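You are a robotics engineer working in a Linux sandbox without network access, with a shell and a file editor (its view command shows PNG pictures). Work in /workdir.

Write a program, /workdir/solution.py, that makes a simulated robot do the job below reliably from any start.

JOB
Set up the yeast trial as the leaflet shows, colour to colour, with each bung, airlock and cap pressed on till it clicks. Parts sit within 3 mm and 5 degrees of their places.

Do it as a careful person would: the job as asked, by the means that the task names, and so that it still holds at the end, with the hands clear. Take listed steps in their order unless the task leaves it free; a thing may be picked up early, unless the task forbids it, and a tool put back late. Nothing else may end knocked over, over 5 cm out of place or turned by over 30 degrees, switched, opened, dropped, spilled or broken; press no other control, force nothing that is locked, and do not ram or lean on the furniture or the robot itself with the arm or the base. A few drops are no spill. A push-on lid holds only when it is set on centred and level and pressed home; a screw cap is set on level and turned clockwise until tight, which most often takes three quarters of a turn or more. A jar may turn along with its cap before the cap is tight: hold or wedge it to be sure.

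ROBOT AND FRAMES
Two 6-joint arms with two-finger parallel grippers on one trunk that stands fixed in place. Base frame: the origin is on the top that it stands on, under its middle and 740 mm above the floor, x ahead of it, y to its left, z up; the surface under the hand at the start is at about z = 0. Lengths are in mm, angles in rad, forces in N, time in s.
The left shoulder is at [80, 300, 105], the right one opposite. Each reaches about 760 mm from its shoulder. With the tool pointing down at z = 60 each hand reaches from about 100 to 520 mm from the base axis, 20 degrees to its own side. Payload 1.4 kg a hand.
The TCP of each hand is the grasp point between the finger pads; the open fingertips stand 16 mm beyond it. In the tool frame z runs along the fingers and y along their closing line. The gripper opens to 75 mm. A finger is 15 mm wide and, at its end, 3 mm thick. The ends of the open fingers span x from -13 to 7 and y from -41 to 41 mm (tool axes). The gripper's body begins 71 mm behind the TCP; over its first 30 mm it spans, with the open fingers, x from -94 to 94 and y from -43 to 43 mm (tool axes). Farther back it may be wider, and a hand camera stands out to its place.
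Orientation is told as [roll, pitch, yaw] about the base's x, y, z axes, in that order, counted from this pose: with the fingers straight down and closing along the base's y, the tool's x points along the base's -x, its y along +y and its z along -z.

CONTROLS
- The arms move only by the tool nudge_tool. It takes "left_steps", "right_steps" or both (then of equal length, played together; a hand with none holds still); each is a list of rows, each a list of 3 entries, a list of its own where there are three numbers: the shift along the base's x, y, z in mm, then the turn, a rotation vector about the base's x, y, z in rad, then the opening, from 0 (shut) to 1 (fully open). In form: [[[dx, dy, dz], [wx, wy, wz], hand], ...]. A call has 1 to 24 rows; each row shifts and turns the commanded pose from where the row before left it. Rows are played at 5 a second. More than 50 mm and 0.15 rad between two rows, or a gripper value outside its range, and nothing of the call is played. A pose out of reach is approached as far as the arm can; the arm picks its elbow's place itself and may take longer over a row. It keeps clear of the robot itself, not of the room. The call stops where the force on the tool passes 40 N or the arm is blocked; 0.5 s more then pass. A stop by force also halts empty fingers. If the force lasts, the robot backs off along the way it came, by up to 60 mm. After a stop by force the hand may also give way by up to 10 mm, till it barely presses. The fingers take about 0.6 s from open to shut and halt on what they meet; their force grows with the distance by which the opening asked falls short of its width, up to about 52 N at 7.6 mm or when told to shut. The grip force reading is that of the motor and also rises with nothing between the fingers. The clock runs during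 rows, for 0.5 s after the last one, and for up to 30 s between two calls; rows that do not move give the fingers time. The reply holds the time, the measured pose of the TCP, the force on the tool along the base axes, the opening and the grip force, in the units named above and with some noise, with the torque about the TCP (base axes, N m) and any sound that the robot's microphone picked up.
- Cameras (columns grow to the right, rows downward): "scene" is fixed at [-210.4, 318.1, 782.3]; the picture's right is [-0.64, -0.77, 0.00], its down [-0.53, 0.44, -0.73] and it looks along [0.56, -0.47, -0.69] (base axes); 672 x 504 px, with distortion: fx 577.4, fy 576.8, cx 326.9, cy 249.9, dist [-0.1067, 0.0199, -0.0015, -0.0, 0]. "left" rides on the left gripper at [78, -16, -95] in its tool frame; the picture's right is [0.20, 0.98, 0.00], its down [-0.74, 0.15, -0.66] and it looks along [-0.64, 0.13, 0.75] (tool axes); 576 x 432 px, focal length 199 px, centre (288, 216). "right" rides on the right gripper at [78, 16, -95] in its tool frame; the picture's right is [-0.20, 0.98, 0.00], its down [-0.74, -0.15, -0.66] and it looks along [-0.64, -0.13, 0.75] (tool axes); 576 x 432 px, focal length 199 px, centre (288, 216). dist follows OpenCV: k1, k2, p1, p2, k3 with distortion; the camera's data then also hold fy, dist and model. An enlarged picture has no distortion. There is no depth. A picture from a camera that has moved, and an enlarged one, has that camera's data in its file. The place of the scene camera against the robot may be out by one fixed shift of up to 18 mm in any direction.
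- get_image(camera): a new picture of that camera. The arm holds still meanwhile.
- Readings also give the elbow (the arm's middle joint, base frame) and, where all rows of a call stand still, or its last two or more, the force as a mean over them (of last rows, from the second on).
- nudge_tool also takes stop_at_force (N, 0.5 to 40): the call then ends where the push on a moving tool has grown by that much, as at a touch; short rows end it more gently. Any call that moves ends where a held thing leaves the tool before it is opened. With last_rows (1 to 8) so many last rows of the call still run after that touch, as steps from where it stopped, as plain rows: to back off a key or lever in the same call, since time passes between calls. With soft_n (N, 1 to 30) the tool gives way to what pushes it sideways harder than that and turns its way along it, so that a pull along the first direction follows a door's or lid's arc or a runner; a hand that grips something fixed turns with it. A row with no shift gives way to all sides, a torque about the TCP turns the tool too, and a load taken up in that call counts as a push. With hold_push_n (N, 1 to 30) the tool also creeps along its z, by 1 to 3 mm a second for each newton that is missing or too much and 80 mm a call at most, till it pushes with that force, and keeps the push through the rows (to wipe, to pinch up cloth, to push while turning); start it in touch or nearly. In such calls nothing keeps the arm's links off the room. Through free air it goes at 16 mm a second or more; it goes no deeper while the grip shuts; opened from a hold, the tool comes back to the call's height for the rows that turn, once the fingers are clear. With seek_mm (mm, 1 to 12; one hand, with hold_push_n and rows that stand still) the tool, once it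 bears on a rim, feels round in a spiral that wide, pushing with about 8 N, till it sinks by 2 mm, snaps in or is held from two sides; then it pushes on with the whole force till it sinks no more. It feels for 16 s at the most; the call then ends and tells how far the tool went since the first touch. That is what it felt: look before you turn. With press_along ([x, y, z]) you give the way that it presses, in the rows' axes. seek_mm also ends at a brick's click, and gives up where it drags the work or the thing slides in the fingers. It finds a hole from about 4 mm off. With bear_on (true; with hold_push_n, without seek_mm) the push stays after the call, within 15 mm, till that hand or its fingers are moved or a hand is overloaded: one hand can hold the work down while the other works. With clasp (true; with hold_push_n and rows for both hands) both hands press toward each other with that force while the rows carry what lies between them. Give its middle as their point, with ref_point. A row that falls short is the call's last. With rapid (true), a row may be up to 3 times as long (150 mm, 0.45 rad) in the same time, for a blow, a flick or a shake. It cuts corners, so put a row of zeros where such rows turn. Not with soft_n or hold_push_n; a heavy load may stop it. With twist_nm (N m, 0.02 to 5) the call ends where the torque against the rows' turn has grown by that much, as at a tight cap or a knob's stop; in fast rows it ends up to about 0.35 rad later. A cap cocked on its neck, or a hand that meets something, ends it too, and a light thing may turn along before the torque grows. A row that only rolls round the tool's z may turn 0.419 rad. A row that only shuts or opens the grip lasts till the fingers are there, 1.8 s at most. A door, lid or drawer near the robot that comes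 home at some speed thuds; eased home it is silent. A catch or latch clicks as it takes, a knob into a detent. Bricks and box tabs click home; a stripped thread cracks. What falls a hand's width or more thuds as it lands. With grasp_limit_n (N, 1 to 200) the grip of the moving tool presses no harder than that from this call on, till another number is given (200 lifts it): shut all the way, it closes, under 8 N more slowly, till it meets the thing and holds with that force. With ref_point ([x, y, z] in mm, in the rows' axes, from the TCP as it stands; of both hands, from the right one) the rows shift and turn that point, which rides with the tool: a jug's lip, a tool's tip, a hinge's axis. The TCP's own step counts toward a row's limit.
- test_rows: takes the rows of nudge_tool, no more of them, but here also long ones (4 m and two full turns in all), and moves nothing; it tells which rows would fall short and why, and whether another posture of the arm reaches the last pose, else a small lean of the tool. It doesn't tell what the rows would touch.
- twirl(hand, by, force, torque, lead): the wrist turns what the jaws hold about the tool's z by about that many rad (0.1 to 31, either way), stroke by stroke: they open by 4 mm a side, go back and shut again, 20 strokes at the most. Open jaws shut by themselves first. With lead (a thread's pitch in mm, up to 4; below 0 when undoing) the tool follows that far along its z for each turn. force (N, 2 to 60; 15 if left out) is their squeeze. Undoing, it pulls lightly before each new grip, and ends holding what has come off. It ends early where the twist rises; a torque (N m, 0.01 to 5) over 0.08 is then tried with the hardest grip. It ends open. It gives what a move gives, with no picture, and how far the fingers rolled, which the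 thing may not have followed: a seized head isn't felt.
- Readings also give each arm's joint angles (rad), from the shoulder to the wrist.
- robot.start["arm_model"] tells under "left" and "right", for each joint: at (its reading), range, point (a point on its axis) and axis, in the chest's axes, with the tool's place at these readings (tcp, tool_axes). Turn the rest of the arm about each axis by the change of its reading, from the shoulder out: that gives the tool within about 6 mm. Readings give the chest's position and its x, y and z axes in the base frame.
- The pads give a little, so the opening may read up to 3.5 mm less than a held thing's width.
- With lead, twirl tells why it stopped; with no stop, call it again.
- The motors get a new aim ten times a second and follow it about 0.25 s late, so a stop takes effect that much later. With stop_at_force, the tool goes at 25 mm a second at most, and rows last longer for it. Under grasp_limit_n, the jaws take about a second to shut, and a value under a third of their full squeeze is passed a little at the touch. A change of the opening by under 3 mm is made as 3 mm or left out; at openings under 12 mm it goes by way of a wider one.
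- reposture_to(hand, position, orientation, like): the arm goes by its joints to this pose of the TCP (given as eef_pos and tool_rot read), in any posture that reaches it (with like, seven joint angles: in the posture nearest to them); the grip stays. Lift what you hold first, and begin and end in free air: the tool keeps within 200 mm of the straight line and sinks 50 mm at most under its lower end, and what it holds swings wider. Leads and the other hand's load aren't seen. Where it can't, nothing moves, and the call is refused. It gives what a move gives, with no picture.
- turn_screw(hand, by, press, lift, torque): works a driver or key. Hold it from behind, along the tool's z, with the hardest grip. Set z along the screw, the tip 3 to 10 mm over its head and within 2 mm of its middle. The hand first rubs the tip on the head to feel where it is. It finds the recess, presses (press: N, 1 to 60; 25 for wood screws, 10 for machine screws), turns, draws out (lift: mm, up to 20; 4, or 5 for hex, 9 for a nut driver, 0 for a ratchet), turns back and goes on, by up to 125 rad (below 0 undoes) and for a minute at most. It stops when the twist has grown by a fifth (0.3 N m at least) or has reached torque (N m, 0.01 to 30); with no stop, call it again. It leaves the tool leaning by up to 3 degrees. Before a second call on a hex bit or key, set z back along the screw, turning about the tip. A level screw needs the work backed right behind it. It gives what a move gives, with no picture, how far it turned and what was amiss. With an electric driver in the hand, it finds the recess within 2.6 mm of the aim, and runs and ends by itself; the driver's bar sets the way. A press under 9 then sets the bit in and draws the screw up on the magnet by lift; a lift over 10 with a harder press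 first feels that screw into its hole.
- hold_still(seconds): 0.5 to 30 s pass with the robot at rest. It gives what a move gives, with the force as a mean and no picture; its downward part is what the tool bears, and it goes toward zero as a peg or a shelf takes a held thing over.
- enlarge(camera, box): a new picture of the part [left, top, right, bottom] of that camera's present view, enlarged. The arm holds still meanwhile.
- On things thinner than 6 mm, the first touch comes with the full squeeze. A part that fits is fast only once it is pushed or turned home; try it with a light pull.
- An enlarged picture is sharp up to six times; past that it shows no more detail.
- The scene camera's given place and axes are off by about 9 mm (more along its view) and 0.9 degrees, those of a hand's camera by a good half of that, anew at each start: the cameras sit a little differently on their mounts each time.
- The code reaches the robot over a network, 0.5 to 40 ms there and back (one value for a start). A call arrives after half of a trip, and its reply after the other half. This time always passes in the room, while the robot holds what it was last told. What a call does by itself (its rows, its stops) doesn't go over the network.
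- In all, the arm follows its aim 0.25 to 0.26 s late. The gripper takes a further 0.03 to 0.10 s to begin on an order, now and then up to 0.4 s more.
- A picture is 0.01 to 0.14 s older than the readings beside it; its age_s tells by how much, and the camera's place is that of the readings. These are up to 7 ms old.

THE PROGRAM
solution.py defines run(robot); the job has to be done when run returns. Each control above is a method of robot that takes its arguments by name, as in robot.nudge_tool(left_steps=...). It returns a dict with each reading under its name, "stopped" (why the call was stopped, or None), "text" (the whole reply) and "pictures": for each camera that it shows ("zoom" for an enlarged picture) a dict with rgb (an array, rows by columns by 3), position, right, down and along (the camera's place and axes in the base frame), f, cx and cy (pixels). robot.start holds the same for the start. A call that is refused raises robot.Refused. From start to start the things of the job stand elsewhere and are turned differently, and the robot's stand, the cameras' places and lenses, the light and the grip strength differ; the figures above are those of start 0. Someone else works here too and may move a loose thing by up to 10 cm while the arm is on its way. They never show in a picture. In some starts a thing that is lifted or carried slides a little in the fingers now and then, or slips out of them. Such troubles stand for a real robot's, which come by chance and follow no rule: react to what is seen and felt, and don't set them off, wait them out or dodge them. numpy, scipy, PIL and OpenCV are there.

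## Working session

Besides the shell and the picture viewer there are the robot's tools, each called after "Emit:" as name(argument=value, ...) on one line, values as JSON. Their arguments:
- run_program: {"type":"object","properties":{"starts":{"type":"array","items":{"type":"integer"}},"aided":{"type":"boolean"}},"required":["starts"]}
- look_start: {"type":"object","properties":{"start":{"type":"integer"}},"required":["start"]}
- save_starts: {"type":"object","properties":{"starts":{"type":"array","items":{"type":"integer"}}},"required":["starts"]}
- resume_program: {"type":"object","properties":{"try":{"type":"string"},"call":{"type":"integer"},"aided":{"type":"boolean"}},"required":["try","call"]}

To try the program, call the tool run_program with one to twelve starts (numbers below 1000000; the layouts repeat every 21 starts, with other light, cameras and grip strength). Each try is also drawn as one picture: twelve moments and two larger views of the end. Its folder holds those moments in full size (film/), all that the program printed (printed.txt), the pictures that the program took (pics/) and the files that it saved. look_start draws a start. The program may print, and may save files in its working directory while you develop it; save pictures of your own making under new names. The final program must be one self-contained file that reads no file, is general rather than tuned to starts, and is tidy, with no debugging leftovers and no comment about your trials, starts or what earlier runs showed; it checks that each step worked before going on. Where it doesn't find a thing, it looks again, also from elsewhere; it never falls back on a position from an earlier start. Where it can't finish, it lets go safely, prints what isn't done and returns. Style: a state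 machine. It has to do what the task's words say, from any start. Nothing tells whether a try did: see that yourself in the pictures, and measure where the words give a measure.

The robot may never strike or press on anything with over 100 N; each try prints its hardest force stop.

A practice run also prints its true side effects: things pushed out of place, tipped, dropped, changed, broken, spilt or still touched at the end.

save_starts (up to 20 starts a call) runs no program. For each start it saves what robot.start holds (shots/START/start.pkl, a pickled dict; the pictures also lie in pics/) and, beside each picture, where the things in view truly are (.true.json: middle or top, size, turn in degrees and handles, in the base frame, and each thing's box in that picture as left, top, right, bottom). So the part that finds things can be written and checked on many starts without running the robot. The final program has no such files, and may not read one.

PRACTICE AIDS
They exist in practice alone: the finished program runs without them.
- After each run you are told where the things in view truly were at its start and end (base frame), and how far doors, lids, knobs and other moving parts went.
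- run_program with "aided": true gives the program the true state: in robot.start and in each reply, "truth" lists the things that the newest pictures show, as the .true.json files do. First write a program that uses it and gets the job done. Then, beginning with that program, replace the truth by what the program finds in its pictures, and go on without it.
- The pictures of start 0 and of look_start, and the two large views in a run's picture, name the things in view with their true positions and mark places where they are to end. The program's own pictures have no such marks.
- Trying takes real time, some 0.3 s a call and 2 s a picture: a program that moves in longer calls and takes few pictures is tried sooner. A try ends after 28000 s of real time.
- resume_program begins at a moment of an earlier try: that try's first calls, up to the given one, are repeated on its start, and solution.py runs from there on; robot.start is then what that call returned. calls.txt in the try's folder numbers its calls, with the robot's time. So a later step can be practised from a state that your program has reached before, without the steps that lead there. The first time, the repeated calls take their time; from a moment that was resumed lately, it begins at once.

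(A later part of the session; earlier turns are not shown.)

Emit:
run_program(starts=[7368,7389,7351,7353,7355,7357,7359,7361,7364,7365,7367,7370])

```text
start 7368: the program ran to its end; ended at 1240 s after 999 calls; force stops 1, the hardest at 42 N; side effects: none; picture: runs/054_start7368/film.png
truly, at the start (base frame, mm): red trial bottle middle [127.0, -14.0, 64.0], turned -71.0 degrees; yellow trial bottle middle [476.0, -152.0, 64.0], turned 176.0 degrees; blue trial bottle middle [143.0, -203.0, 64.0], turned 121.0 degrees; red bung middle [213.0, 74.0, 14.0], turned 80.0 degrees; red airlock middle [345.0, -417.0, 17.0], turned -128.0 degrees; red dust cap middle [156.0, -597.0, 8.0], turned -176.0 degrees; yellow bung middle [226.0, -192.0, 14.0], turned 17.0 degrees; yellow airlock middle [375.0, -283.0, 40.0], turned 16.0 degrees; yellow dust cap middle [238.0, -600.0, 8.0], turned 96.0 degrees; blue bung middle [594.0, -4.0, 14.0], turned 172.0 degrees; blue airlock middle [401.0, -637.0, 17.0], turned -16.0 degrees; leaflet middle [623.0, -280.0, 133.0], turned -90.0 degrees; airlock stand middle [450.0, -490.0, 14.0], turned -90.0 degrees
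truly, at the end (base frame, mm): red trial bottle middle [370.0, -106.0, 72.0], turned -158.0 degrees; yellow trial bottle middle [369.0, -199.0, 72.0], turned 111.0 degrees; blue trial bottle middle [370.0, -295.0, 72.0], turned 117.0 degrees; red bung middle [370.0, -106.0, 136.0], turned -68.0 degrees; red airlock middle [370.0, -106.0, 170.0], turned 151.0 degrees; red dust cap middle [370.0, -106.0, 211.0], turned -123.0 degrees; yellow bung middle [369.0, -199.0, 136.0], turned 21.0 degrees; yellow airlock middle [369.0, -198.0, 170.0], turned 0.0 degrees; yellow dust cap middle [369.0, -198.0, 211.0], turned 131.0 degrees; blue bung middle [370.0, -295.0, 136.0], turned -63.0 degrees; blue airlock middle [370.0, -295.0, 170.0], turned -125.0 degrees; blue dust cap middle [371.0, -295.0, 211.0], turned -116.0 degrees
The yeast trial is set up.

start 7389: the program ran to its end; ended at 1294 s after 995 calls; force stops 0; side effects: none; picture: runs/054_start7389/film.png
truly, at the start (base frame, mm): red trial bottle middle [127.0, -14.0, 64.0], turned -71.0 degrees; yellow trial bottle middle [476.0, -152.0, 64.0], turned 176.0 degrees; blue trial bottle middle [143.0, -203.0, 64.0], turned 121.0 degrees; red bung middle [213.0, 74.0, 14.0], turned 80.0 degrees; red airlock middle [345.0, -417.0, 17.0], turned -128.0 degrees; red dust cap middle [156.0, -597.0, 8.0], turned -176.0 degrees; yellow bung middle [226.0, -192.0, 14.0], turned 17.0 degrees; yellow airlock middle [375.0, -283.0, 40.0], turned 16.0 degrees; blue bung middle [594.0, -4.0, 14.0], turned 172.0 degrees; blue airlock middle [401.0, -637.0, 17.0], turned -16.0 degrees; blue dust cap middle [258.0, -342.0, 8.0], turned -62.0 degrees; leaflet middle [623.0, -280.0, 133.0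], turned -90.0 degrees; airlock stand middle [450.0, -490.0, 14.0], turned -90.0 degrees
truly, at the end (base frame, mm): red trial bottle middle [370.0, -104.0, 72.0], turned 169.0 degrees; yellow trial bottle middle [369.0, -199.0, 72.0], turned 99.0 degrees; blue trial bottle middle [370.0, -294.0, 72.0], turned -143.0 degrees; red bung middle [370.0, -104.0, 136.0], turned -101.0 degrees; red airlock middle [370.0, -104.0, 170.0], turned 147.0 degrees; red dust cap middle [370.0, -103.0, 211.0], turned -139.0 degrees; yellow bung middle [369.0, -199.0, 136.0], turned 9.0 degrees; yellow airlock middle [369.0, -199.0, 170.0], turned 29.0 degrees; yellow dust cap middle [369.0, -199.0, 211.0], turned 127.0 degrees; blue bung middle [370.0, -294.0, 136.0], turned 37.0 degrees; blue airlock middle [370.0, -294.0, 170.0], turned -126.0 degrees; blue dust cap middle [370.0, -294.0, 211.0], turned -116.0 degrees
APPROACH: the blue bung is not where it was
The yeast trial is set up.

start 7351: the program ran to its end; ended at 979 s after 788 calls; force stops 1, the hardest at 40 N; side effects: none; picture: runs/054_start7351/film.png
truly, at the start (base frame, mm): red trial bottle middle [516.0, 386.0, 64.0], turned -146.0 degrees; yellow trial bottle middle [497.0, 33.0, 64.0], turned -107.0 degrees; blue trial bottle middle [170.0, 42.0, 64.0], turned 61.0 degrees; red bung middle [423.0, 197.0, 14.0], turned -18.0 degrees; red airlock middle [379.0, -209.0, 17.0], turned -94.0 degrees; red dust cap middle [217.0, -69.0, 8.0], turned 32.0 degrees; yellow bung middle [320.0, 320.0, 14.0], turned 117.0 degrees; yellow airlock middle [226.0, -321.0, 17.0], turned 173.0 degrees; yellow dust cap middle [492.0, -137.0, 8.0], turned -133.0 degrees; blue bung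 middle [241.0, 343.0, 14.0], turned 56.0 degrees; blue airlock middle [372.0, -285.0, 17.0], turned -60.0 degrees; airlock stand middle [450.0, -290.0, 14.0], turned -90.0 degrees; leaflet middle [650.0, -23.0, 133.0], turned -90.0 degrees
truly, at the end (base frame, mm): red trial bottle middle [372.0, 97.0, 72.0], turned 135.0 degrees; yellow trial bottle middle [369.0, -1.0, 72.0], turned 127.0 degrees; blue trial bottle middle [369.0, -94.0, 72.0], turned 26.0 degrees; red bung middle [372.0, 97.0, 136.0], turned -45.0 degrees; red airlock middle [372.0, 97.0, 170.0], turned 44.0 degrees; red dust cap middle [372.0, 97.0, 211.0], turned 50.0 degrees; yellow bung middle [369.0, -1.0, 136.0], turned 37.0 degrees; yellow airlock middle [369.0, -1.0, 170.0], turned 177.0 degrees; yellow dust cap middle [369.0, -1.0, 211.0], turned -135.0 degrees; blue bung middle [369.0, -94.0, 136.0], turned 26.0 degrees; blue airlock middle [369.0, -94.0, 170.0], turned 127.0 degrees; blue dust cap middle [369.0, -94.0, 211.0], turned -17.0 degrees
The yeast trial is set up.

start 7353: the program ran to its end; ended at 972 s after 780 calls; force stops 1, the hardest at 40 N; side effects: none; picture: runs/054_start7353/film.png
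truly, at the start (base frame, mm): red trial bottle middle [417.0, 229.0, 64.0], turned 53.0 degrees; yellow trial bottle middle [455.0, 90.0, 64.0], turned -70.0 degrees; blue trial bottle middle [488.0, -45.0, 64.0], turned -136.0 degrees; red bung middle [379.0, 82.0, 14.0], turned -85.0 degrees; red airlock middle [326.0, -544.0, 17.0], turned -5.0 degrees; red dust cap middle [320.0, -609.0, 8.0], turned -32.0 degrees; yellow bung middle [279.0, 16.0, 14.0], turned 68.0 degrees; yellow airlock middle [239.0, -278.0, 17.0], turned -39.0 degrees; yellow dust cap middle [263.0, -128.0, 8.0], turned 2.0 degrees; blue bung middle [267.0, 104.0, 14.0], turned 108.0 degrees; blue airlock middle [457.0, -283.0, 17.0], turned 110.0 degrees; blue dust cap middle [501.0, -165.0, 8.0], turned -131.0 degrees; airlock stand middle [450.0, -490.0, 14.0], turned -90.0 degrees; leaflet middle [658.0, -305.0, 133.0], turned -87.0 degrees
truly, at the end (base frame, mm): red trial bottle middle [369.0, -104.0, 72.0], turned -63.0 degrees; yellow trial bottle middle [372.0, -199.0, 72.0], turned -105.0 degrees; blue trial bottle middle [371.0, -296.0, 72.0], turned 148.0 degrees; red bung middle [369.0, -104.0, 136.0], turned -153.0 degrees; red airlock middle [369.0, -104.0, 170.0], turned -154.0 degrees; red dust cap middle [369.0, -104.0, 211.0], turned 29.0 degrees; yellow bung middle [372.0, -199.0, 136.0], turned -15.0 degrees; yellow airlock middle [372.0, -199.0, 170.0], turned -130.0 degrees; yellow dust cap middle [372.0, -199.0, 211.0], turned 43.0 degrees; blue bung middle [371.0, -296.0, 136.0], turned -32.0 degrees; blue airlock middle [371.0, -296.0, 170.0], turned -140.0 degrees; blue dust cap middle [371.0, -296.0, 211.0], turned 178.0 degrees
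The yeast trial is set up.

start 7355: the program ran to its end; ended at 965 s after 792 calls; force stops 0; side effects: none; picture: runs/054_start7355/film.png
truly, at the start (base frame, mm): red trial bottle middle [242.0, 81.0, 64.0], turned -156.0 degrees; yellow trial bottle middle [276.0, -174.0, 64.0], turned -104.0 degrees; blue trial bottle middle [494.0, -267.0, 64.0], turned 122.0 degrees; red bung middle [506.0, -44.0, 14.0], turned -30.0 degrees; red airlock middle [382.0, -431.0, 17.0], turned -131.0 degrees; red dust cap middle [306.0, -539.0, 8.0], turned -110.0 degrees; yellow bung middle [532.0, 193.0, 14.0], turned 109.0 degrees; yellow airlock middle [266.0, -626.0, 17.0], turned 3.0 degrees; yellow dust cap middle [543.0, -469.0, 8.0], turned 6.0 degrees; blue bung middle [414.0, 66.0, 14.0], turned 160.0 degrees; blue airlock middle [239.0, -410.0, 17.0], turned 16.0 degrees; blue dust cap middle [194.0, -213.0, 8.0], turned -83.0 degrees; airlock stand middle [450.0, -490.0, 14.0], turned -90.0 degrees
truly, at the end (base frame, mm): red trial bottle middle [371.0, -106.0, 72.0], turned 68.0 degrees; yellow trial bottle middle [371.0, -200.0, 72.0], turned -99.0 degrees; blue trial bottle middle [371.0, -296.0, 72.0], turned 98.0 degrees; red bung middle [371.0, -106.0, 136.0], turned -112.0 degrees; red airlock middle [371.0, -106.0, 170.0], turned 169.0 degrees; red dust cap middle [371.0, -106.0, 211.0], turned -93.0 degrees; yellow bung middle [371.0, -200.0, 136.0], turned -9.0 degrees; yellow airlock middle [371.0, -200.0, 170.0], turned 168.0 degrees; yellow dust cap middle [370.0, -199.0, 211.0], turned -1.0 degrees; blue bung middle [371.0, -296.0, 136.0], turned 98.0 degrees; blue airlock middle [371.0, -296.0, 170.0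], turned -140.0 degrees; blue dust cap middle [371.0, -296.0, 211.0], turned -52.0 degrees; airlock stand middle [450.0, -490.0, 14.0], turned -90.0 degrees
APPROACH: the yellow bung is not where it was
The yeast trial is set up.

start 7357: the program ran to its end; ended at 1048 s after 827 calls; force stops 0; side effects: none; picture: runs/054_start7357/film.png
truly, at the start (base frame, mm): red trial bottle middle [283.0, 92.0, 64.0], turned -55.0 degrees; yellow trial bottle middle [577.0, 169.0, 64.0], turned -106.0 degrees; blue trial bottle middle [478.0, -13.0, 64.0], turned -9.0 degrees; red bung middle [583.0, 81.0, 14.0], turned -158.0 degrees; red airlock middle [224.0, -328.0, 17.0], turned -113.0 degrees; red dust cap middle [498.0, -630.0, 8.0], turned 2.0 degrees; yellow airlock middle [161.0, -453.0, 17.0], turned -104.0 degrees; yellow dust cap middle [269.0, -365.0, 8.0], turned 69.0 degrees; blue bung middle [422.0, 110.0, 14.0], turned 40.0 degrees; blue airlock middle [360.0, -480.0, 17.0], turned -128.0 degrees; blue dust cap middle [534.0, -504.0, 8.0], turned 139.0 degrees; airlock stand middle [450.0, -490.0, 14.0], turned -90.0 degrees; leaflet middle [671.0, -238.0, 133.0], turned -89.0 degrees
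truly, at the end (base frame, mm): blue trial bottle middle [371.0, -294.0, 72.0], turned -67.0 degrees; red bung middle [369.0, -106.0, 136.0], turned 144.0 degrees; red airlock middle [369.0, -106.0, 170.0], turned 167.0 degrees; red dust cap middle [369.0, -106.0, 211.0], turned 72.0 degrees; yellow bung middle [371.0, -199.0, 136.0], turned -37.0 degrees; yellow airlock middle [371.0, -199.0, 170.0], turned 169.0 degrees; yellow dust cap middle [371.0, -199.0, 211.0], turned 48.0 degrees; airlock stand middle [450.0, -490.0, 14.0], turned -90.0 degrees
LIFT: the blue bung is not between the fingers
APPROACH: the yellow cap is not where it was
The yeast trial is set up.

start 7359: the program ran to its end; ended at 1079 s after 832 calls; force stops 0; side effects: none; picture: runs/054_start7359/film.png
truly, at the start (base frame, mm): red trial bottle middle [381.0, -60.0, 64.0], turned 131.0 degrees; yellow trial bottle middle [182.0, 54.0, 64.0], turned 79.0 degrees; blue trial bottle middle [286.0, 25.0, 64.0], turned -83.0 degrees; red bung middle [312.0, 190.0, 14.0], turned 150.0 degrees; red airlock middle [469.0, -102.0, 17.0], turned 123.0 degrees; red dust cap middle [366.0, -349.0, 8.0], turned 132.0 degrees; yellow bung middle [62.0, 93.0, 14.0], turned 122.0 degrees; yellow airlock middle [282.0, -446.0, 17.0], turned 62.0 degrees; yellow dust cap middle [270.0, -269.0, 8.0], turned 25.0 degrees; blue bung middle [225.0, -174.0, 14.0], turned 109.0 degrees; blue airlock middle [442.0, -161.0, 17.0], turned -24.0 degrees; blue dust cap middle [561.0, -507.0, 8.0], turned -105.0 degrees; airlock stand middle [594.0, -311.0, 14.0], turned -45.0 degrees; leaflet middle [550.0, 27.0, 133.0], turned -48.0 degrees
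truly, at the end (base frame, mm): red trial bottle middle [264.0, -95.0, 72.0], turned 141.0 degrees; yellow trial bottle middle [333.0, -162.0, 72.0], turned -6.0 degrees; blue trial bottle middle [398.0, -229.0, 72.0], turned 172.0 degrees; red airlock middle [263.0, -95.0, 170.0], turned -165.0 degrees; red dust cap middle [263.0, -95.0, 211.0], turned 122.0 degrees; yellow bung middle [333.0, -162.0, 136.0], turned 174.0 degrees; yellow airlock middle [333.0, -161.0, 170.0], turned -118.0 degrees; yellow dust cap middle [333.0, -161.0, 211.0], turned -97.0 degrees; blue bung middle [398.0, -229.0, 136.0], turned -8.0 degrees; blue airlock middle [398.0, -229.0, 170.0], turned -118.0 degrees; blue dust cap middle [398.0, -229.0, 211.0], turned -73.0 degrees
CARRY: the right arm was stopped on its way
The yeast trial is set up.

start 7361: the program ran to its end; ended at 1236 s after 962 calls; force stops 0; side effects: none; picture: runs/054_start7361/film.png
truly, at the start (base frame, mm): red trial bottle middle [411.0, 103.0, 64.0], turned -49.0 degrees; yellow trial bottle middle [214.0, -253.0, 64.0], turned -119.0 degrees; blue trial bottle middle [276.0, 204.0, 64.0], turned 60.0 degrees; red bung middle [136.0, 6.0, 14.0], turned -28.0 degrees; red airlock middle [491.0, -28.0, 17.0], turned 167.0 degrees; red dust cap middle [285.0, -198.0, 8.0], turned 100.0 degrees; yellow bung middle [388.0, -290.0, 14.0], turned -139.0 degrees; yellow airlock middle [563.0, -135.0, 17.0], turned 111.0 degrees; yellow dust cap middle [607.0, -67.0, 8.0], turned -158.0 degrees; blue bung middle [194.0, 138.0, 14.0], turned 139.0 degrees; blue airlock middle [757.0, -342.0, 17.0], turned -155.0 degrees; blue dust cap middle [605.0, -311.0, 8.0], turned 84.0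 degrees; airlock stand middle [665.0, -240.0, 14.0], turned -45.0 degrees; leaflet middle [618.0, 123.0, 133.0], turned -45.0 degrees
truly, at the end (base frame, mm): red trial bottle middle [337.0, -24.0, 72.0], turned -116.0 degrees; yellow trial bottle middle [404.0, -91.0, 72.0], turned -68.0 degrees; blue trial bottle middle [470.0, -160.0, 72.0], turned 102.0 degrees; red bung middle [337.0, -24.0, 136.0], turned -116.0 degrees; red airlock middle [337.0, -24.0, 170.0], turned -160.0 degrees; red dust cap middle [337.0, -23.0, 211.0], turned 109.0 degrees; yellow bung middle [404.0, -91.0, 136.0], turned -158.0 degrees; yellow airlock middle [404.0, -91.0, 170.0], turned -151.0 degrees; yellow dust cap middle [404.0, -91.0, 211.0], turned -148.0 degrees; blue bung middle [470.0, -160.0, 136.0], turned 12.0 degrees; blue airlock middle [470.0, -160.0, 170.0], turned -99.0 degrees; blue dust cap middle [470.0, -160.0, 211.0], turned 105.0 degrees
CARRY: the yellow airlock cannot be put there the way it is held
CARRY: the right arm was stopped on its way
CARRY: the blue bottle cannot be put there the way it is held
CARRY: the yellow airlock cannot be put there the way it is held
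RELEASE: the right arm cannot reach there
The yeast trial is set up.

start 7364: the program ran to its end; ended at 1044 s after 820 calls; force stops 0; side effects: none; picture: runs/054_start7364/film.png
truly, at the start (base frame, mm): red trial bottle middle [296.0, -161.0, 64.0], turned 119.0 degrees; yellow trial bottle middle [655.0, 77.0, 64.0], turned 174.0 degrees; blue trial bottle middle [534.0, 64.0, 64.0], turned 16.0 degrees; red bung middle [249.0, 87.0, 14.0], turned -175.0 degrees; red airlock middle [517.0, -496.0, 17.0], turned 91.0 degrees; red dust cap middle [383.0, -691.0, 8.0], turned -47.0 degrees; yellow bung middle [368.0, 51.0, 14.0], turned -174.0 degrees; yellow airlock middle [203.0, -571.0, 17.0], turned 147.0 degrees; yellow dust cap middle [111.0, -434.0, 8.0], turned -124.0 degrees; blue bung middle [391.0, 172.0, 14.0], turned 131.0 degrees; blue airlock middle [228.0, -286.0, 17.0], turned 118.0 degrees; blue dust cap middle [492.0, -248.0, 8.0], turned 13.0 degrees; airlock stand middle [450.0, -490.0, 14.0], turned -90.0 degrees; leaflet middle [657.0, -204.0, 133.0], turned -85.0 degrees
truly, at the end (base frame, mm): red trial bottle middle [369.0, -104.0, 72.0], turned 93.0 degrees; yellow trial bottle middle [369.0, -201.0, 72.0], turned -163.0 degrees; red bung middle [369.0, -104.0, 136.0], turned 93.0 degrees; yellow bung middle [369.0, -202.0, 136.0], turned 107.0 degrees; yellow airlock middle [369.0, -202.0, 170.0], turned 163.0 degrees; yellow dust cap middle [369.0, -202.0, 211.0], turned 134.0 degrees; blue bung middle [369.0, -293.0, 136.0], turned 50.0 degrees; blue airlock middle [369.0, -293.0, 170.0], turned -137.0 degrees; blue dust cap middle [369.0, -293.0, 211.0], turned -41.0 degrees; airlock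 stand middle [450.0, -490.0, 14.0], turned -90.0 degrees
APPROACH: the yellow bung is not where it was
The yeast trial is set up.

start 7365: the program ran to its end; ended at 1008 s after 815 calls; force stops 0; side effects: none; picture: runs/054_start7365/film.png
truly, at the start (base frame, mm): red trial bottle middle [382.0, 121.0, 64.0], turned 53.0 degrees; yellow trial bottle middle [499.0, 16.0, 64.0], turned -35.0 degrees; blue trial bottle middle [90.0, 95.0, 64.0], turned -171.0 degrees; red bung middle [485.0, -84.0, 14.0], turned 169.0 degrees; red airlock middle [286.0, -535.0, 17.0], turned -96.0 degrees; yellow bung middle [250.0, 108.0, 14.0], turned -163.0 degrees; yellow airlock middle [315.0, -423.0, 17.0], turned 96.0 degrees; yellow dust cap middle [170.0, -329.0, 8.0], turned -2.0 degrees; blue bung middle [241.0, 3.0, 14.0], turned -45.0 degrees; blue airlock middle [522.0, -439.0, 17.0], turned 101.0 degrees; blue dust cap middle [510.0, -230.0, 8.0], turned 176.0 degrees; airlock stand middle [450.0, -490.0, 14.0], turned -90.0 degrees
truly, at the end (base frame, mm): red trial bottle middle [371.0, -104.0, 72.0], turned 14.0 degrees; yellow trial bottle middle [371.0, -199.0, 72.0], turned -88.0 degrees; blue trial bottle middle [371.0, -294.0, 72.0], turned 114.0 degrees; red bung middle [371.0, -104.0, 136.0], turned 104.0 degrees; red airlock middle [371.0, -104.0, 170.0], turned -156.0 degrees; yellow bung middle [371.0, -199.0, 136.0], turned 92.0 degrees; yellow airlock middle [371.0, -199.0, 170.0], turned 161.0 degrees; yellow dust cap middle [371.0, -199.0, 211.0], turned 174.0 degrees; blue bung middle [371.0, -294.0, 136.0], turned -156.0 degrees; blue airlock middle [371.0, -293.0, 170.0], turned -143.0 degrees; airlock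 stand middle [450.0, -490.0, 14.0], turned -90.0 degrees
APPROACH: the yellow cap is not where it was
CARRY: the yellow bung cannot be put there the way it is held
The yeast trial is set up.

start 7367: the program ran to its end; ended at 914 s after 743 calls; force stops 0; side effects: none; picture: runs/054_start7367/film.png
truly, at the start (base frame, mm): red trial bottle middle [131.0, -61.0, 64.0], turned 109.0 degrees; yellow trial bottle middle [579.0, 97.0, 64.0], turned 177.0 degrees; blue trial bottle middle [368.0, 166.0, 64.0], turned -6.0 degrees; red bung middle [232.0, 38.0, 14.0], turned 144.0 degrees; red airlock middle [280.0, -604.0, 17.0], turned -176.0 degrees; red dust cap middle [383.0, -652.0, 8.0], turned -35.0 degrees; yellow bung middle [367.0, 36.0, 14.0], turned -126.0 degrees; yellow airlock middle [253.0, -433.0, 17.0], turned -41.0 degrees; yellow dust cap middle [153.0, -538.0, 8.0], turned -28.0 degrees; blue bung middle [79.0, 133.0, 14.0], turned 152.0 degrees; blue airlock middle [435.0, -264.0, 17.0], turned 62.0 degrees; airlock stand middle [400.0, -490.0, 14.0], turned -90.0 degrees; leaflet middle [629.0, -173.0, 133.0], turned -89.0 degrees
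truly, at the end (base frame, mm): red trial bottle middle [320.0, -104.0, 72.0], turned 68.0 degrees; yellow trial bottle middle [319.0, -199.0, 72.0], turned 160.0 degrees; blue trial bottle middle [319.0, -295.0, 72.0], turned -106.0 degrees; red airlock middle [320.0, -104.0, 170.0], turned 174.0 degrees; red dust cap middle [320.0, -103.0, 211.0], turned 48.0 degrees; yellow bung middle [319.0, -199.0, 136.0], turned 160.0 degrees; yellow airlock middle [319.0, -199.0, 170.0], turned 149.0 degrees; yellow dust cap middle [319.0, -199.0, 211.0], turned -4.0 degrees; blue bung middle [319.0, -295.0, 136.0], turned -16.0 degrees; blue airlock middle [319.0, -296.0, 170.0], turned -139.0 degrees; blue dust cap middle [319.0, -296.0, 211.0], turned -9.0 degrees; airlock stand middle [400.0, -490.0, 14.0], turned -90.0 degrees
The yeast trial is set up.

start 7370: the program ran to its end; ended at 1018 s after 846 calls; force stops 0; side effects: none; picture: runs/054_start7370/film.png
truly, at the start (base frame, mm): red trial bottle middle [612.0, 179.0, 64.0], turned -135.0 degrees; yellow trial bottle middle [250.0, -8.0, 64.0], turned -110.0 degrees; blue trial bottle middle [478.0, 144.0, 64.0], turned -134.0 degrees; red bung middle [238.0, 344.0, 14.0], turned -70.0 degrees; red airlock middle [290.0, -248.0, 17.0], turned -78.0 degrees; red dust cap middle [521.0, -376.0, 8.0], turned -92.0 degrees; yellow bung middle [497.0, -106.0, 14.0], turned 65.0 degrees; yellow airlock middle [201.0, -302.0, 17.0], turned -29.0 degrees; yellow dust cap middle [200.0, -92.0, 8.0], turned 168.0 degrees; blue bung middle [251.0, 95.0, 14.0], turned -96.0 degrees; blue airlock middle [329.0, -380.0, 17.0], turned 46.0 degrees; blue dust cap middle [167.0, -469.0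, 8.0], turned 17.0 degrees; airlock stand middle [450.0, -390.0, 14.0], turned -90.0 degrees; leaflet middle [660.0, -119.0, 133.0], turned -92.0 degrees
truly, at the end (base frame, mm): red trial bottle middle [371.0, -5.0, 72.0], turned 171.0 degrees; yellow trial bottle middle [371.0, -99.0, 72.0], turned 180.0 degrees; blue trial bottle middle [372.0, -194.0, 72.0], turned 46.0 degrees; red bung middle [371.0, -5.0, 136.0], turned -99.0 degrees; red airlock middle [371.0, -5.0, 170.0], turned -109.0 degrees; yellow bung middle [371.0, -99.0, 136.0], turned 0.0 degrees; blue bung middle [372.0, -194.0, 136.0], turned 46.0 degrees; blue airlock middle [371.0, -193.0, 170.0], turned 164.0 degrees; blue dust cap middle [371.0, -193.0, 211.0], turned 18.0 degrees
The yeast trial is set up.
```

View /workdir/runs/054_start7357/film.png

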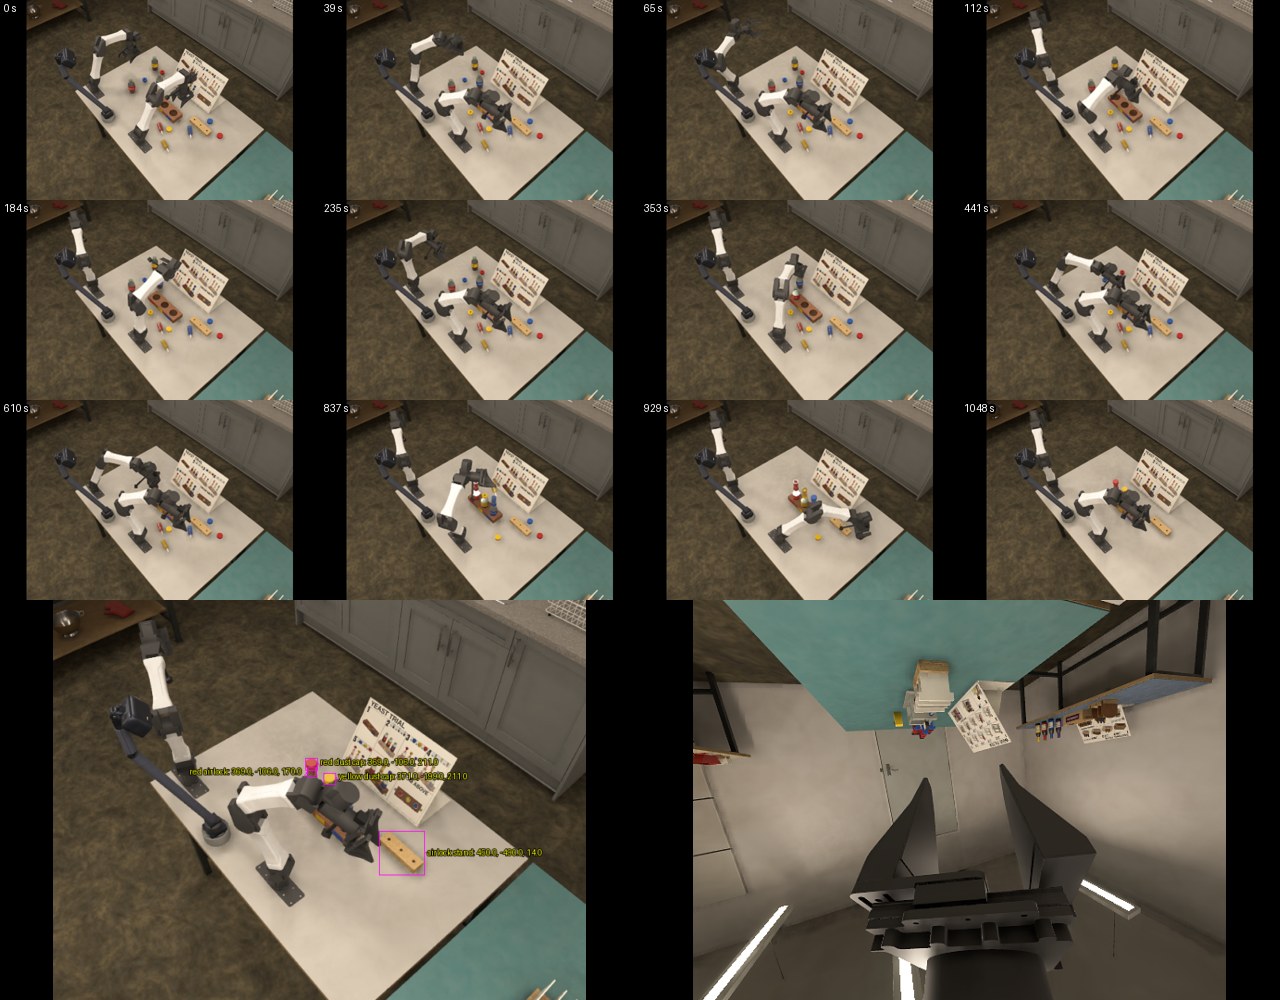

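```bash
cd /workdir && cat zm; ls runs/054_start7357 runs/054_start7357/film; ls runs/054_start7357/pics | tail -12
```

```text
#!/usr/bin/env python3
import sys,glob,cv2,numpy as np,re
d=sys.argv[1];a,b=map(int,sys.argv[2].split('-'));w=int(sys.argv[3]) if len(sys.argv)>3 else 240
fs=sorted((int(f.split('/')[-1].split('_')[0]),f) for f in glob.glob(f'/workdir/runs/{d}/pics/*.png'))
ims=[]
for n,f in fs:
    if a<=n<=b:
        im=cv2.resize(cv2.imread(f),(w,w*3//4),interpolation=cv2.INTER_AREA);cv2.putText(im,f.split('/')[-1][:-4],(2,12),0,.45,(0,255,255),1);ims.append(im)
k=1440//w
while len(ims)%k: ims.append(ims[0]*0)
cv2.imwrite('/workdir/tmp/mo.png',np.vstack([np.hstack(ims[i:i+k]) for i in range(0,len(ims),k)]))
runs/054_start7357:
calls.txt
film
film.png
pics
printed.txt
solution.py

runs/054_start7357/film:
00_0s.png
01_39s.png
02_65s.png
03_112s.png
04_184s.png
05_235s.png
06_353s.png
07_441s.png
08_610s.png
09_837s.png
10_929s.png
11_1048s.png
853_zoom.json
853_zoom.png
858_zoom.json
858_zoom.png
862_zoom.json
862_zoom.png
863_zoom.json
863_zoom.png
866_zoom.json
866_zoom.png
877_zoom.json
877_zoom.png
```

```bash
cd /workdir && cat > tmp/last.py <<'E'
import sys,glob,cv2,numpy as np
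n=int(sys.argv[1]);w=1440//n
rows=[]
for d in sys.argv[2:]:
    fs=sorted((int(f.split('/')[-1].split('_')[0]),f) for f in glob.glob(f'/workdir/runs/{d}/pics/*.png'))[-n:]
    ims=[]
    for k,f in fs:
        im=cv2.resize(cv2.imread(f),(w,w*3//4),interpolation=cv2.INTER_AREA);cv2.putText(im,d[-4:]+' '+f.split('/')[-1][:-4],(2,12),0,.45,(0,255,255),1);ims.append(im)
    rows.append(np.hstack(ims))
cv2.imwrite('/workdir/tmp/mo.png',np.vstack(rows))
E
./py tmp/last.py 6 054_start7357 054_start7359 054_start7364 054_start7365 054_start7367 054_start7370; sed -n '/^class Job/,$p' solution.py | head -520
```

```text
class Job:
    """The state machine. Each state is the method of its name, and gives the next state."""

    def __init__(self, robot):
        self.rig = Rig(robot)
        self.world = self.rig.world
        self.arm = self.rig.arms[0]
        self.part = self.move = self.target = self.lag = None
        self.snaps = 0  # how many had been heard when the part came to its seat
        self.entered = False  # whether the part is so far in that it may hang on its seat
        self.fast = False  # whether the part has stood a pull, and lifted its support
        self.tries, self.searches, self.last_seen = Counter(), Counter(), {}
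        self.vetted = set()  # the parts that can stay where they are till their turn comes

    def run(self):
        state = State.SURVEY
        while state is not State.DONE:
            try:
                state = getattr(self, state.name.lower())()
            except (Trouble, ValueError) as trouble:
                print(f'{state.name}: {trouble}')
                self.tries['troubles'] += 1
                self.tries[str(self.part)] -= isinstance(trouble, Barred)
                self.world.setbacks[str(self.part)] += 1
                state = AFTER_TROUBLE.get(state, State.RECOVER)

    # ------------------------------------------------------------ helpers

    @property
    def support(self):
        return self.world.support(self.part)

    @property
    def width(self):
        return self.move.take.width

    def snapped(self):
        return self.rig.snaps > self.snaps

    def measure(self, part, spread, axes=np.eye(3), may_flip=False):
        """Looks closely at a part, and corrects its pose if it is seen."""
        if part.home:
            part.pose = part.righted(SEEMING_LEAN)
        blockers = [each for thing in self.world.things.values()
                    if thing is not part and thing.kind != 'leaflet'
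                    for each in thing.solids(2 * (thing.kind not in KINDS))]
        view = self.rig.zoom(self.arm, apply(part.pose, rings(*sum(part.shape.profile, []))))
        if not view:
            return Sighting.HIDDEN
        pose, edges = align(part, view, spread, axes, blockers)
        if may_flip and part.shape.flip:
            flip, flip_edges = align(part.flipped(), view, spread, axes, blockers)
            *_, in_sight = wireframe(part, flip, view, blockers)
            if flip_edges > max(edges + part.shape.flip, 0.5) and in_sight > 0.8:
                pose, edges = flip, flip_edges
        colour = coloured_share(part, pose, view, blockers)
        *_, in_sight = wireframe(part, pose, view, blockers)
        if np.greater_equal((edges, colour), part.shape.shown).all():
            part.pose = pose
            return Sighting.SEEN
        return Sighting.HIDDEN if in_sight < 0.45 else Sighting.ABSENT

    def holding(self):
        return 0.55 * self.width < self.arm.width < self.width + 4

    def check_grasp(self, may_flip=False):
        """Makes sure that the part is in the hand, and sees how it lies there."""
        arm, part = self.arm, self.part
        if not self.holding():
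            raise Trouble(f'the {part} is not between the fingers')
        sighting = self.measure(part, IN_HAND, arm.tool()[:3, :3], may_flip)
        if sighting is not Sighting.SEEN:
            sighting = self.measure(part, 2 * IN_HAND, arm.tool()[:3, :3])
        arm.grasp = inverse(part.pose) @ arm.tool()
        if sighting is Sighting.ABSENT and self.move.role != 'leave':
            raise Trouble(f'the {part} lies askew in the hand')

    def sight(self):
        """Looks at a support that may have moved, and aims anew. Tells whether the seat is sure."""
        sure = self.part.kind == 'bottle' or self.measure(self.support, IN_STACK) is Sighting.SEEN
        self.aim()
        return sure

    def aim(self):
        """Aims at the seat; a bottle that has met the rim of its well tries along a spiral."""
        misses = self.tries[f'blocked {self.part}'] * (self.part.kind == 'bottle') % 8
        aside = turn(2, 2.4 * misses) @ shift(2.6 * np.sqrt(misses), 0, 0)
        self.target = respun(self.world.seat(self.part) @ aside, self.part.pose)

    def stance(self, pose, role):
        """The best way to bring the held part to a pose, or None.

        Where the fingers would meet the table first, a part is left just above it.
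        """
        grasp = self.arm.grasp[None]
        choices = Grasps(grasp, grasp, np.zeros(1), self.width)
        for rise in (0, 3, 6) if role == 'leave' else (0,):
            goal = shift(rise * UP) @ pose
            if stance := Stances(self.world, self.arm, self.part, goal, role, choices).cheapest():
                return stance
        return None

    def misalignment(self):
        """How far the held part is off its seat's axis; two degrees count as a millimetre."""
        off = inverse(self.target) @ self.part.pose
        return max(length(off[:2, 3]), lean(off) / (2 * DEG))

    def over_target(self, height):
        return self.target @ shift(0, 0, height)

    def sink_to(self, height):
        """Lowers the held part along its seat's axis. Tells how far it stays above this height."""
        def excess():
            return self.part.pose[2, 3] - self.over_target(height)[2, 3]

        free = self.rig.creep(self.arm, -max(excess(), 0) * self.target[:3, 2])
        return excess() if free else np.inf

    def cocked(self):
        """Whether a part that is held lightly has caught on its seat's rim and tipped."""
        if self.part.kind not in ('bung', 'cap'):
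            return False
        self.check_grasp()
        return lean(inverse(self.target) @ self.part.pose) > 6 * DEG

    def withdraw(self, least=-4):
        """Backs the hand off as far as it has this room. Tells whether nothing stopped it."""
        arm = self.arm
        way, room = self.world.way_out(arm, arm.tool(), arm.width, self.world.obstacles(arm),
                                       arm.held and (arm.held, arm.grasp))
        tools = [shift(step * way) @ arm.tool()
                 for step in STEPS_OFF[np.logical_and.accumulate(room > least)]]
        return not tools or self.rig.follow(arm, arm.solve(np.array(tools)))

    def lose(self, part):
        self.last_seen[str(part)] = part.middle * (1, 1, 0)
        self.world.things.pop(str(part), None)

    def plan(self):
        """The next move, keeping to the leaflet's order of the kinds of parts; or None."""
        world = self.world
        loose = [part for part in world.parts() if not part.home and self.tries[str(part)] < TRIES]
        for part in loose:
            if part not in self.vetted and (move := plan_ahead(world, part)):
                self.tries[str(part)] += move.part is not part
                return move
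            self.vetted.add(part)
        planners = (plan_vacating, plan_seating, plan_detour, plan_clearing)
        for kind, daring, planner in itertools.product(KINDS, (0, 4, 8), planners):
            world.daring = daring
            due = [part for part in loose if part.kind == kind and world.support(part)
                   and (kind == 'bottle' or world.support(part).home)]
            if move := cheapest(planner(world, part) for part in due):
                return move
        return None

    # ------------------------------------------------------------ states

    def survey(self):
        Survey(self.rig).run()
        return State.CHOOSE

    def choose(self):
        world = self.world
        if self.tries['troubles'] > TROUBLES:
            return State.FINISH
        if any(self.searches[each] < SEARCHES for each in world.missing()):
            return State.SEARCH
        world.doubt = world.daring = 0
        for part in world.parts():  # what seems to be sunk into the table lies on it
            part.pose = shift(max(0, -resting_height(part.shape, part.pose)) * UP) @ part.pose
        move = self.plan()
        if not move or self.tries[str(move.part)] >= TRIES:
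            return State.DOUBT
        self.move, self.part, self.arm, self.snaps = move, move.part, move.take.arm, self.rig.snaps
        self.tries.update({str(move.part): 1, f'{move.role} {move.part}': 1})
        self.tries['line-ups'] = self.tries['recoveries'] = 0
        self.entered = self.fast = False
        self.vetted.discard(move.part)
        return State.APPROACH

    def approach(self):
        """Brings the hand near to the part, and sees from there where exactly it is."""
        rig, arm, part, take, role = self.rig, self.arm, self.part, self.move.take, self.move.role
        rig.park(self.world.other(arm))
        arm.opening = take.opening
        rig.travel(arm, arm.solve(shift(STAND_OFF * take.way) @ take.tool))
        planned, grasp = part.pose, inverse(part.pose) @ take.tool
        lying = part.kind == 'airlock' and abs(lean(planned) - 90 * DEG) < 3 * DEG
        usual = lying or lean(planned) < 3 * DEG
        spread = JUST_SET if role == 'refit' else AT_REST if usual else TUMBLED
        for share, may_flip in ((0.9, True), (0.45, part.kind == 'airlock')):
            rig.glide(arm, shift(share * STAND_OFF * take.way) @ part.pose @ grasp)
            if self.measure(part, spread, may_flip=may_flip) is Sighting.ABSENT:
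                self.lose(part)
                raise Trouble(f'the {part} is not where it was')
            if lean(inverse(planned) @ part.pose) > (90 if role == 'refit' else 10) * DEG:
                return State.CHOOSE
        take.tool = part.pose @ grasp
        return State.GRIP

    def grip(self):
        rig, arm, part, take = self.rig, self.arm, self.part, self.move.take
        rig.settle(arm, take.tool, take.way)
        rig.set_fingers(arm, 0, grasp_limit_n=part.shape.squeeze)
        if not self.holding():
            raise Trouble(f'the fingers missed the {part}')
        arm.held, arm.grasp = part, take.grasp @ inverse(take.tool) @ arm.tool()
        part.pose = arm.tool() @ inverse(arm.grasp)
        self.entered = self.world.at_seat(part)
        if not self.entered:
            return State.LIFT
        self.aim()
        again = self.move.role == 'refit' and self.tries[f'refit {part}'] % 3
        return State.ENGAGE if again and self.misalignment() < 3 else State.LOOSEN

    def lift(self):
        if not self.withdraw():
            raise Trouble(f'the {self.part} did not come away')
        self.check_grasp(may_flip=self.part.kind == 'airlock')
        return State.CARRY

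    def loosen(self):
        """Draws a part a little off its seat, and sees whether the support rises with it."""
        rig, arm, support, move = self.rig, self.arm, self.support, self.move
        start, standing = arm.tool(), support.pose
        rig.glide(arm, shift(12 * UP) @ start, 3)
        if self.part.kind != 'bottle':
            rise = arm.tool()[2, 3] - start[2, 3]
            support.pose = shift(rise / 2 * UP) @ standing
            seen = self.measure(support, JUST_SET + (0, 0, 2, 0, 0, 0)) is Sighting.SEEN
            risen, support.pose = support.pose[2, 3] - standing[2, 3], standing
            self.fast = risen > rise / 3 if seen else move.role == 'refit'
        if self.fast:
            self.move = replace(move, role='refit', goal=self.target)
            rig.glide(arm, start, 3)
            return State.ENGAGE
        self.move, self.entered = replace(move, role=move.role.replace('refit', 'seat')), False
        return State.LIFT

    def carry(self):
        arm, part, move = self.arm, self.part, self.move
        stance = self.stance(move.goal, move.role)
        if stance is None:
            raise Trouble(f'the {part} cannot be put there the way it is held')
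        self.target = stance.tool @ inverse(arm.grasp)
        rise = HOVER + STROKE + part.shape.sinks * (move.role == 'seat')
        self.rig.travel(arm, arm.solve(shift(rise * UP) @ stance.tool))
        return State.LINE_UP if move.role == 'seat' else State.SET_DOWN

    def line_up(self):
        """Brings the part's lower end just over its seat, and looks after each stroke."""
        rig, arm, sinks = self.rig, self.arm, self.part.shape.sinks
        self.tries['line-ups'] += 1
        if self.tries['line-ups'] > 4:
            raise Trouble(f'the {self.part} does not go in')
        seen = False
        self.check_grasp()
        rig.glide(arm, self.over_target(sinks + HOVER + STROKE / 2) @ arm.grasp, 4)
        for k, gain in enumerate((1, 1, 1, 0.6, 0.6, 0.6, 0.6, 0.6, 0.6)):
            rig.stroke(arm, self.over_target(sinks + (HOVER / 2 if k else HOVER)), gain=gain)
            seen |= self.sight()
            if k > 2 and not seen:
                self.world.restack(self.part.colour)
                raise Trouble(f'the {self.support} is not to be seen')
            if k and seen and self.misalignment() < 0.7 + 0.15 * k:
                self.check_grasp()
                if self.misalignment() < 1.0 + 0.15 * k:
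                    return State.INSERT
        raise Trouble(f'the {self.part} cannot be lined up')

    def insert(self):
        """Lowers the part into or onto its seat, till the seat is about to grip it."""
        shape = self.part.shape
        self.snaps, self.entered = self.rig.snaps, True
        stages = sorted({max(shape.sinks - 10, shape.catch + 3), shape.catch + 3}, reverse=True)
        if any(self.sink_to(height) > 4.5 for height in stages) or self.cocked():
            self.tries[f'blocked {self.part}'] += 1
            return State.LOOSEN
        return State.ENGAGE

    def engage(self):
        """Grips the part harder, and lowers it as far as it goes without a push."""
        arm, shape = self.arm, self.part.shape
        if shape.force:
            self.rig.set_fingers(arm, 0, grasp_limit_n=shape.clench)
        self.lag = arm.lag()
        if np.isinf(self.sink_to(shape.catch * bool(shape.twist))) or not shape.force:
            return State.RELEASE
        return State.TWIST if shape.twist else State.PRESS

    def twist(self):
        """Twists the part to and fro while it is half way in, so that it beds into its seat."""
        arm, axis, start = self.arm, shift(self.target[:3, 3]), self.arm.tool()
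        solids = self.world.obstacles(arm, [self.support])
        turns = np.arange(0, self.part.shape.twist + DEG, 5 * DEG)
        postures = arm.solve(axis @ turn(2, -turns) @ inverse(axis) @ start)
        room = self.world.clearance(arm, postures, arm.width, solids)
        postures = postures[np.logical_and.accumulate((leeway(postures) > 0.03) & (room > 3))]
        for stretch in (postures[1:], postures[-2:-6:-1]):
            if len(stretch) and not self.rig.follow(arm, stretch):
                return State.RELEASE
        self.lag = arm.lag()
        return State.PRESS

    def press(self):
        """Pushes harder and harder till the part snaps home."""
        arm, part = self.arm, self.part
        home = shift((self.target[2, 3] - part.pose[2, 3]) * UP) @ arm.tool()
        for share in (0.25, 0.5, 0.75, 1.0):
            if self.snapped() or part.pose[2, 3] < self.target[2, 3] - 8:
                break
            free = self.rig.bear(arm, home, share * part.shape.force, self.lag)
            if not free:
                break
        return State.RELEASE

    def set_down(self):
        self.check_grasp()
        self.rig.glide(self.arm, shift(HOVER * UP) @ self.target @ self.arm.grasp, 4)
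        self.rig.creep(self.arm, self.target[:3, 3] - self.part.pose[:3, 3] - UP)
        return State.RELEASE

    def release(self):
        rig, arm, part = self.rig, self.arm, self.part
        if arm.push:
            rig.bear(arm, arm.tool(), 0, self.lag)
        seating = self.move.role != 'leave'
        arm.held, part.home = None, seating and self.snapped()
        part.pose = self.over_target((seating and not part.home) * part.shape.catch / 2)
        rig.set_fingers(arm, self.width + NARROW_GAP)
        self.withdraw()
        return State.CHECK

    def check(self):
        """Sees whether the part lies where it was put, and whether it is home."""
        part, seating = self.part, self.move.role != 'leave'
        part.home = seating and self.snapped()
        sighting = self.measure(part, IN_STACK if part.home else JUST_SET if seating else AT_REST)
        if seating and part.kind == 'bottle':
            part.home = sighting is not Sighting.ABSENT and self.world.gap(part) < 5
        elif seating and not part.home:
            self.measure(self.support, IN_STACK)
            part.home = self.fast and sighting is Sighting.SEEN and self.world.gap(part) < 0.5
        return State.CHOOSE

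    def recover(self):
        """Frees the hand after trouble: it puts down what it still holds, or opens, and rises."""
        arm, part = self.arm, self.part
        self.tries['recoveries'] += 1
        if self.tries['recoveries'] > 4:
            return State.LET_GO
        if arm.held and self.entered:
            deep = arm.push or np.isfinite(self.world.gap(part)) or not self.holding()
            return State.RELEASE if deep or self.tries['recoveries'] > 2 else State.LOOSEN
        if not (arm.held and self.holding()):
            return State.LET_GO
        self.move = replace(self.move, role='leave')
        self.withdraw()
        self.check_grasp()
        places = [pose for pose in resting_places(self.world, part)
                  if length(pose[:2, 3] - self.move.goal[:2, 3]) > 1]
        for pose in places:
            if self.stance(pose, 'leave'):
                self.move = replace(self.move, goal=pose)
                return State.CARRY
        return State.LET_GO

    def let_go(self):
        """Opens the hand and takes it away; what it holds is first lowered till it touches."""
        rig, arm, part = self.rig, self.arm, self.part
        arm.push = 0
        with suppress(Trouble):
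            if arm.held and self.holding():
                rig.glide(arm, shift(-resting_height(part.shape, part.pose) * UP) @ arm.tool(), 4,
                          stop_at_force=15)
        with suppress(Trouble):
            if arm.opening == 0:
                arm.held = None
                self.lose(part)
                rig.set_fingers(arm, self.width + WIDE_GAP)
            for least in (-4, 5, 5):
                if least < 0 or arm.tool()[2, 3] < 150:
                    self.withdraw(least)
        return State.CHOOSE

    def doubt(self):
        """With no move left, the parts that are not home may have been seen amiss."""
        for part in sorted(self.world.parts(), key=lambda part: KINDS.index(part.kind)):
            if not part.home and self.searches[part.kind, part.colour] < 2:
                self.lose(part)
                return State.SEARCH
        return State.FINISH

    def search(self):
        """Looks for a missing part, in widening circles round the place where it was last seen."""
        rig, world = self.rig, self.world
        kind, colour = min(world.missing(), key=lambda each: self.searches[each])
        name, views = f'{colour} {kind}', []
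        world.doubt = world.missing_height()
        table = table_grid(40).reshape(-1, 3)
        away = length(table - self.last_seen.get(name, np.zeros(3)))
        self.searches[kind, colour] += 1
        for circle, (radius, count) in enumerate(((110, 3), (300, 5), (2000, 10))):
            targets = table[away < radius]
            for arm in world.arms:
                own = targets[targets[:, 1] * arm.side > 0]
                if len(own) >= len(targets) / 3:
                    views += rig.tour(arm, own, count, 220)
            sought = (views, colour, [kind], world.things.values())
            found = find_parts(*sought, usual=True) + find_parts(*sought, usual=False)
            if not found and len(targets) == len(table):
                found = find_parts(*sought, usual=False, lenience=0.13)
            if found and circle >= min(self.searches[kind, colour] - 2, 2):
                _, world.things[name] = max(found, key=lambda each: each[0])
                return State.CHOOSE
        self.searches[kind, colour] += 2
        return State.CHOOSE

    def finish(self):
        """Takes the hands clear, and tells what is not done."""
        for arm in self.world.arms:
            with suppress(Trouble, ValueError):
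                self.rig.park(arm)
        home = {str(part) for part in self.world.parts() if part.home}
        undone = [f'{colour} {kind}' for kind in KINDS for colour in COLOURS
                  if f'{colour} {kind}' not in home]
        print('Not in place: ' + ', '.join(undone) if undone else 'The yeast trial is set up.')
        return State.DONE


def run(robot):
    Job(robot).run()
```

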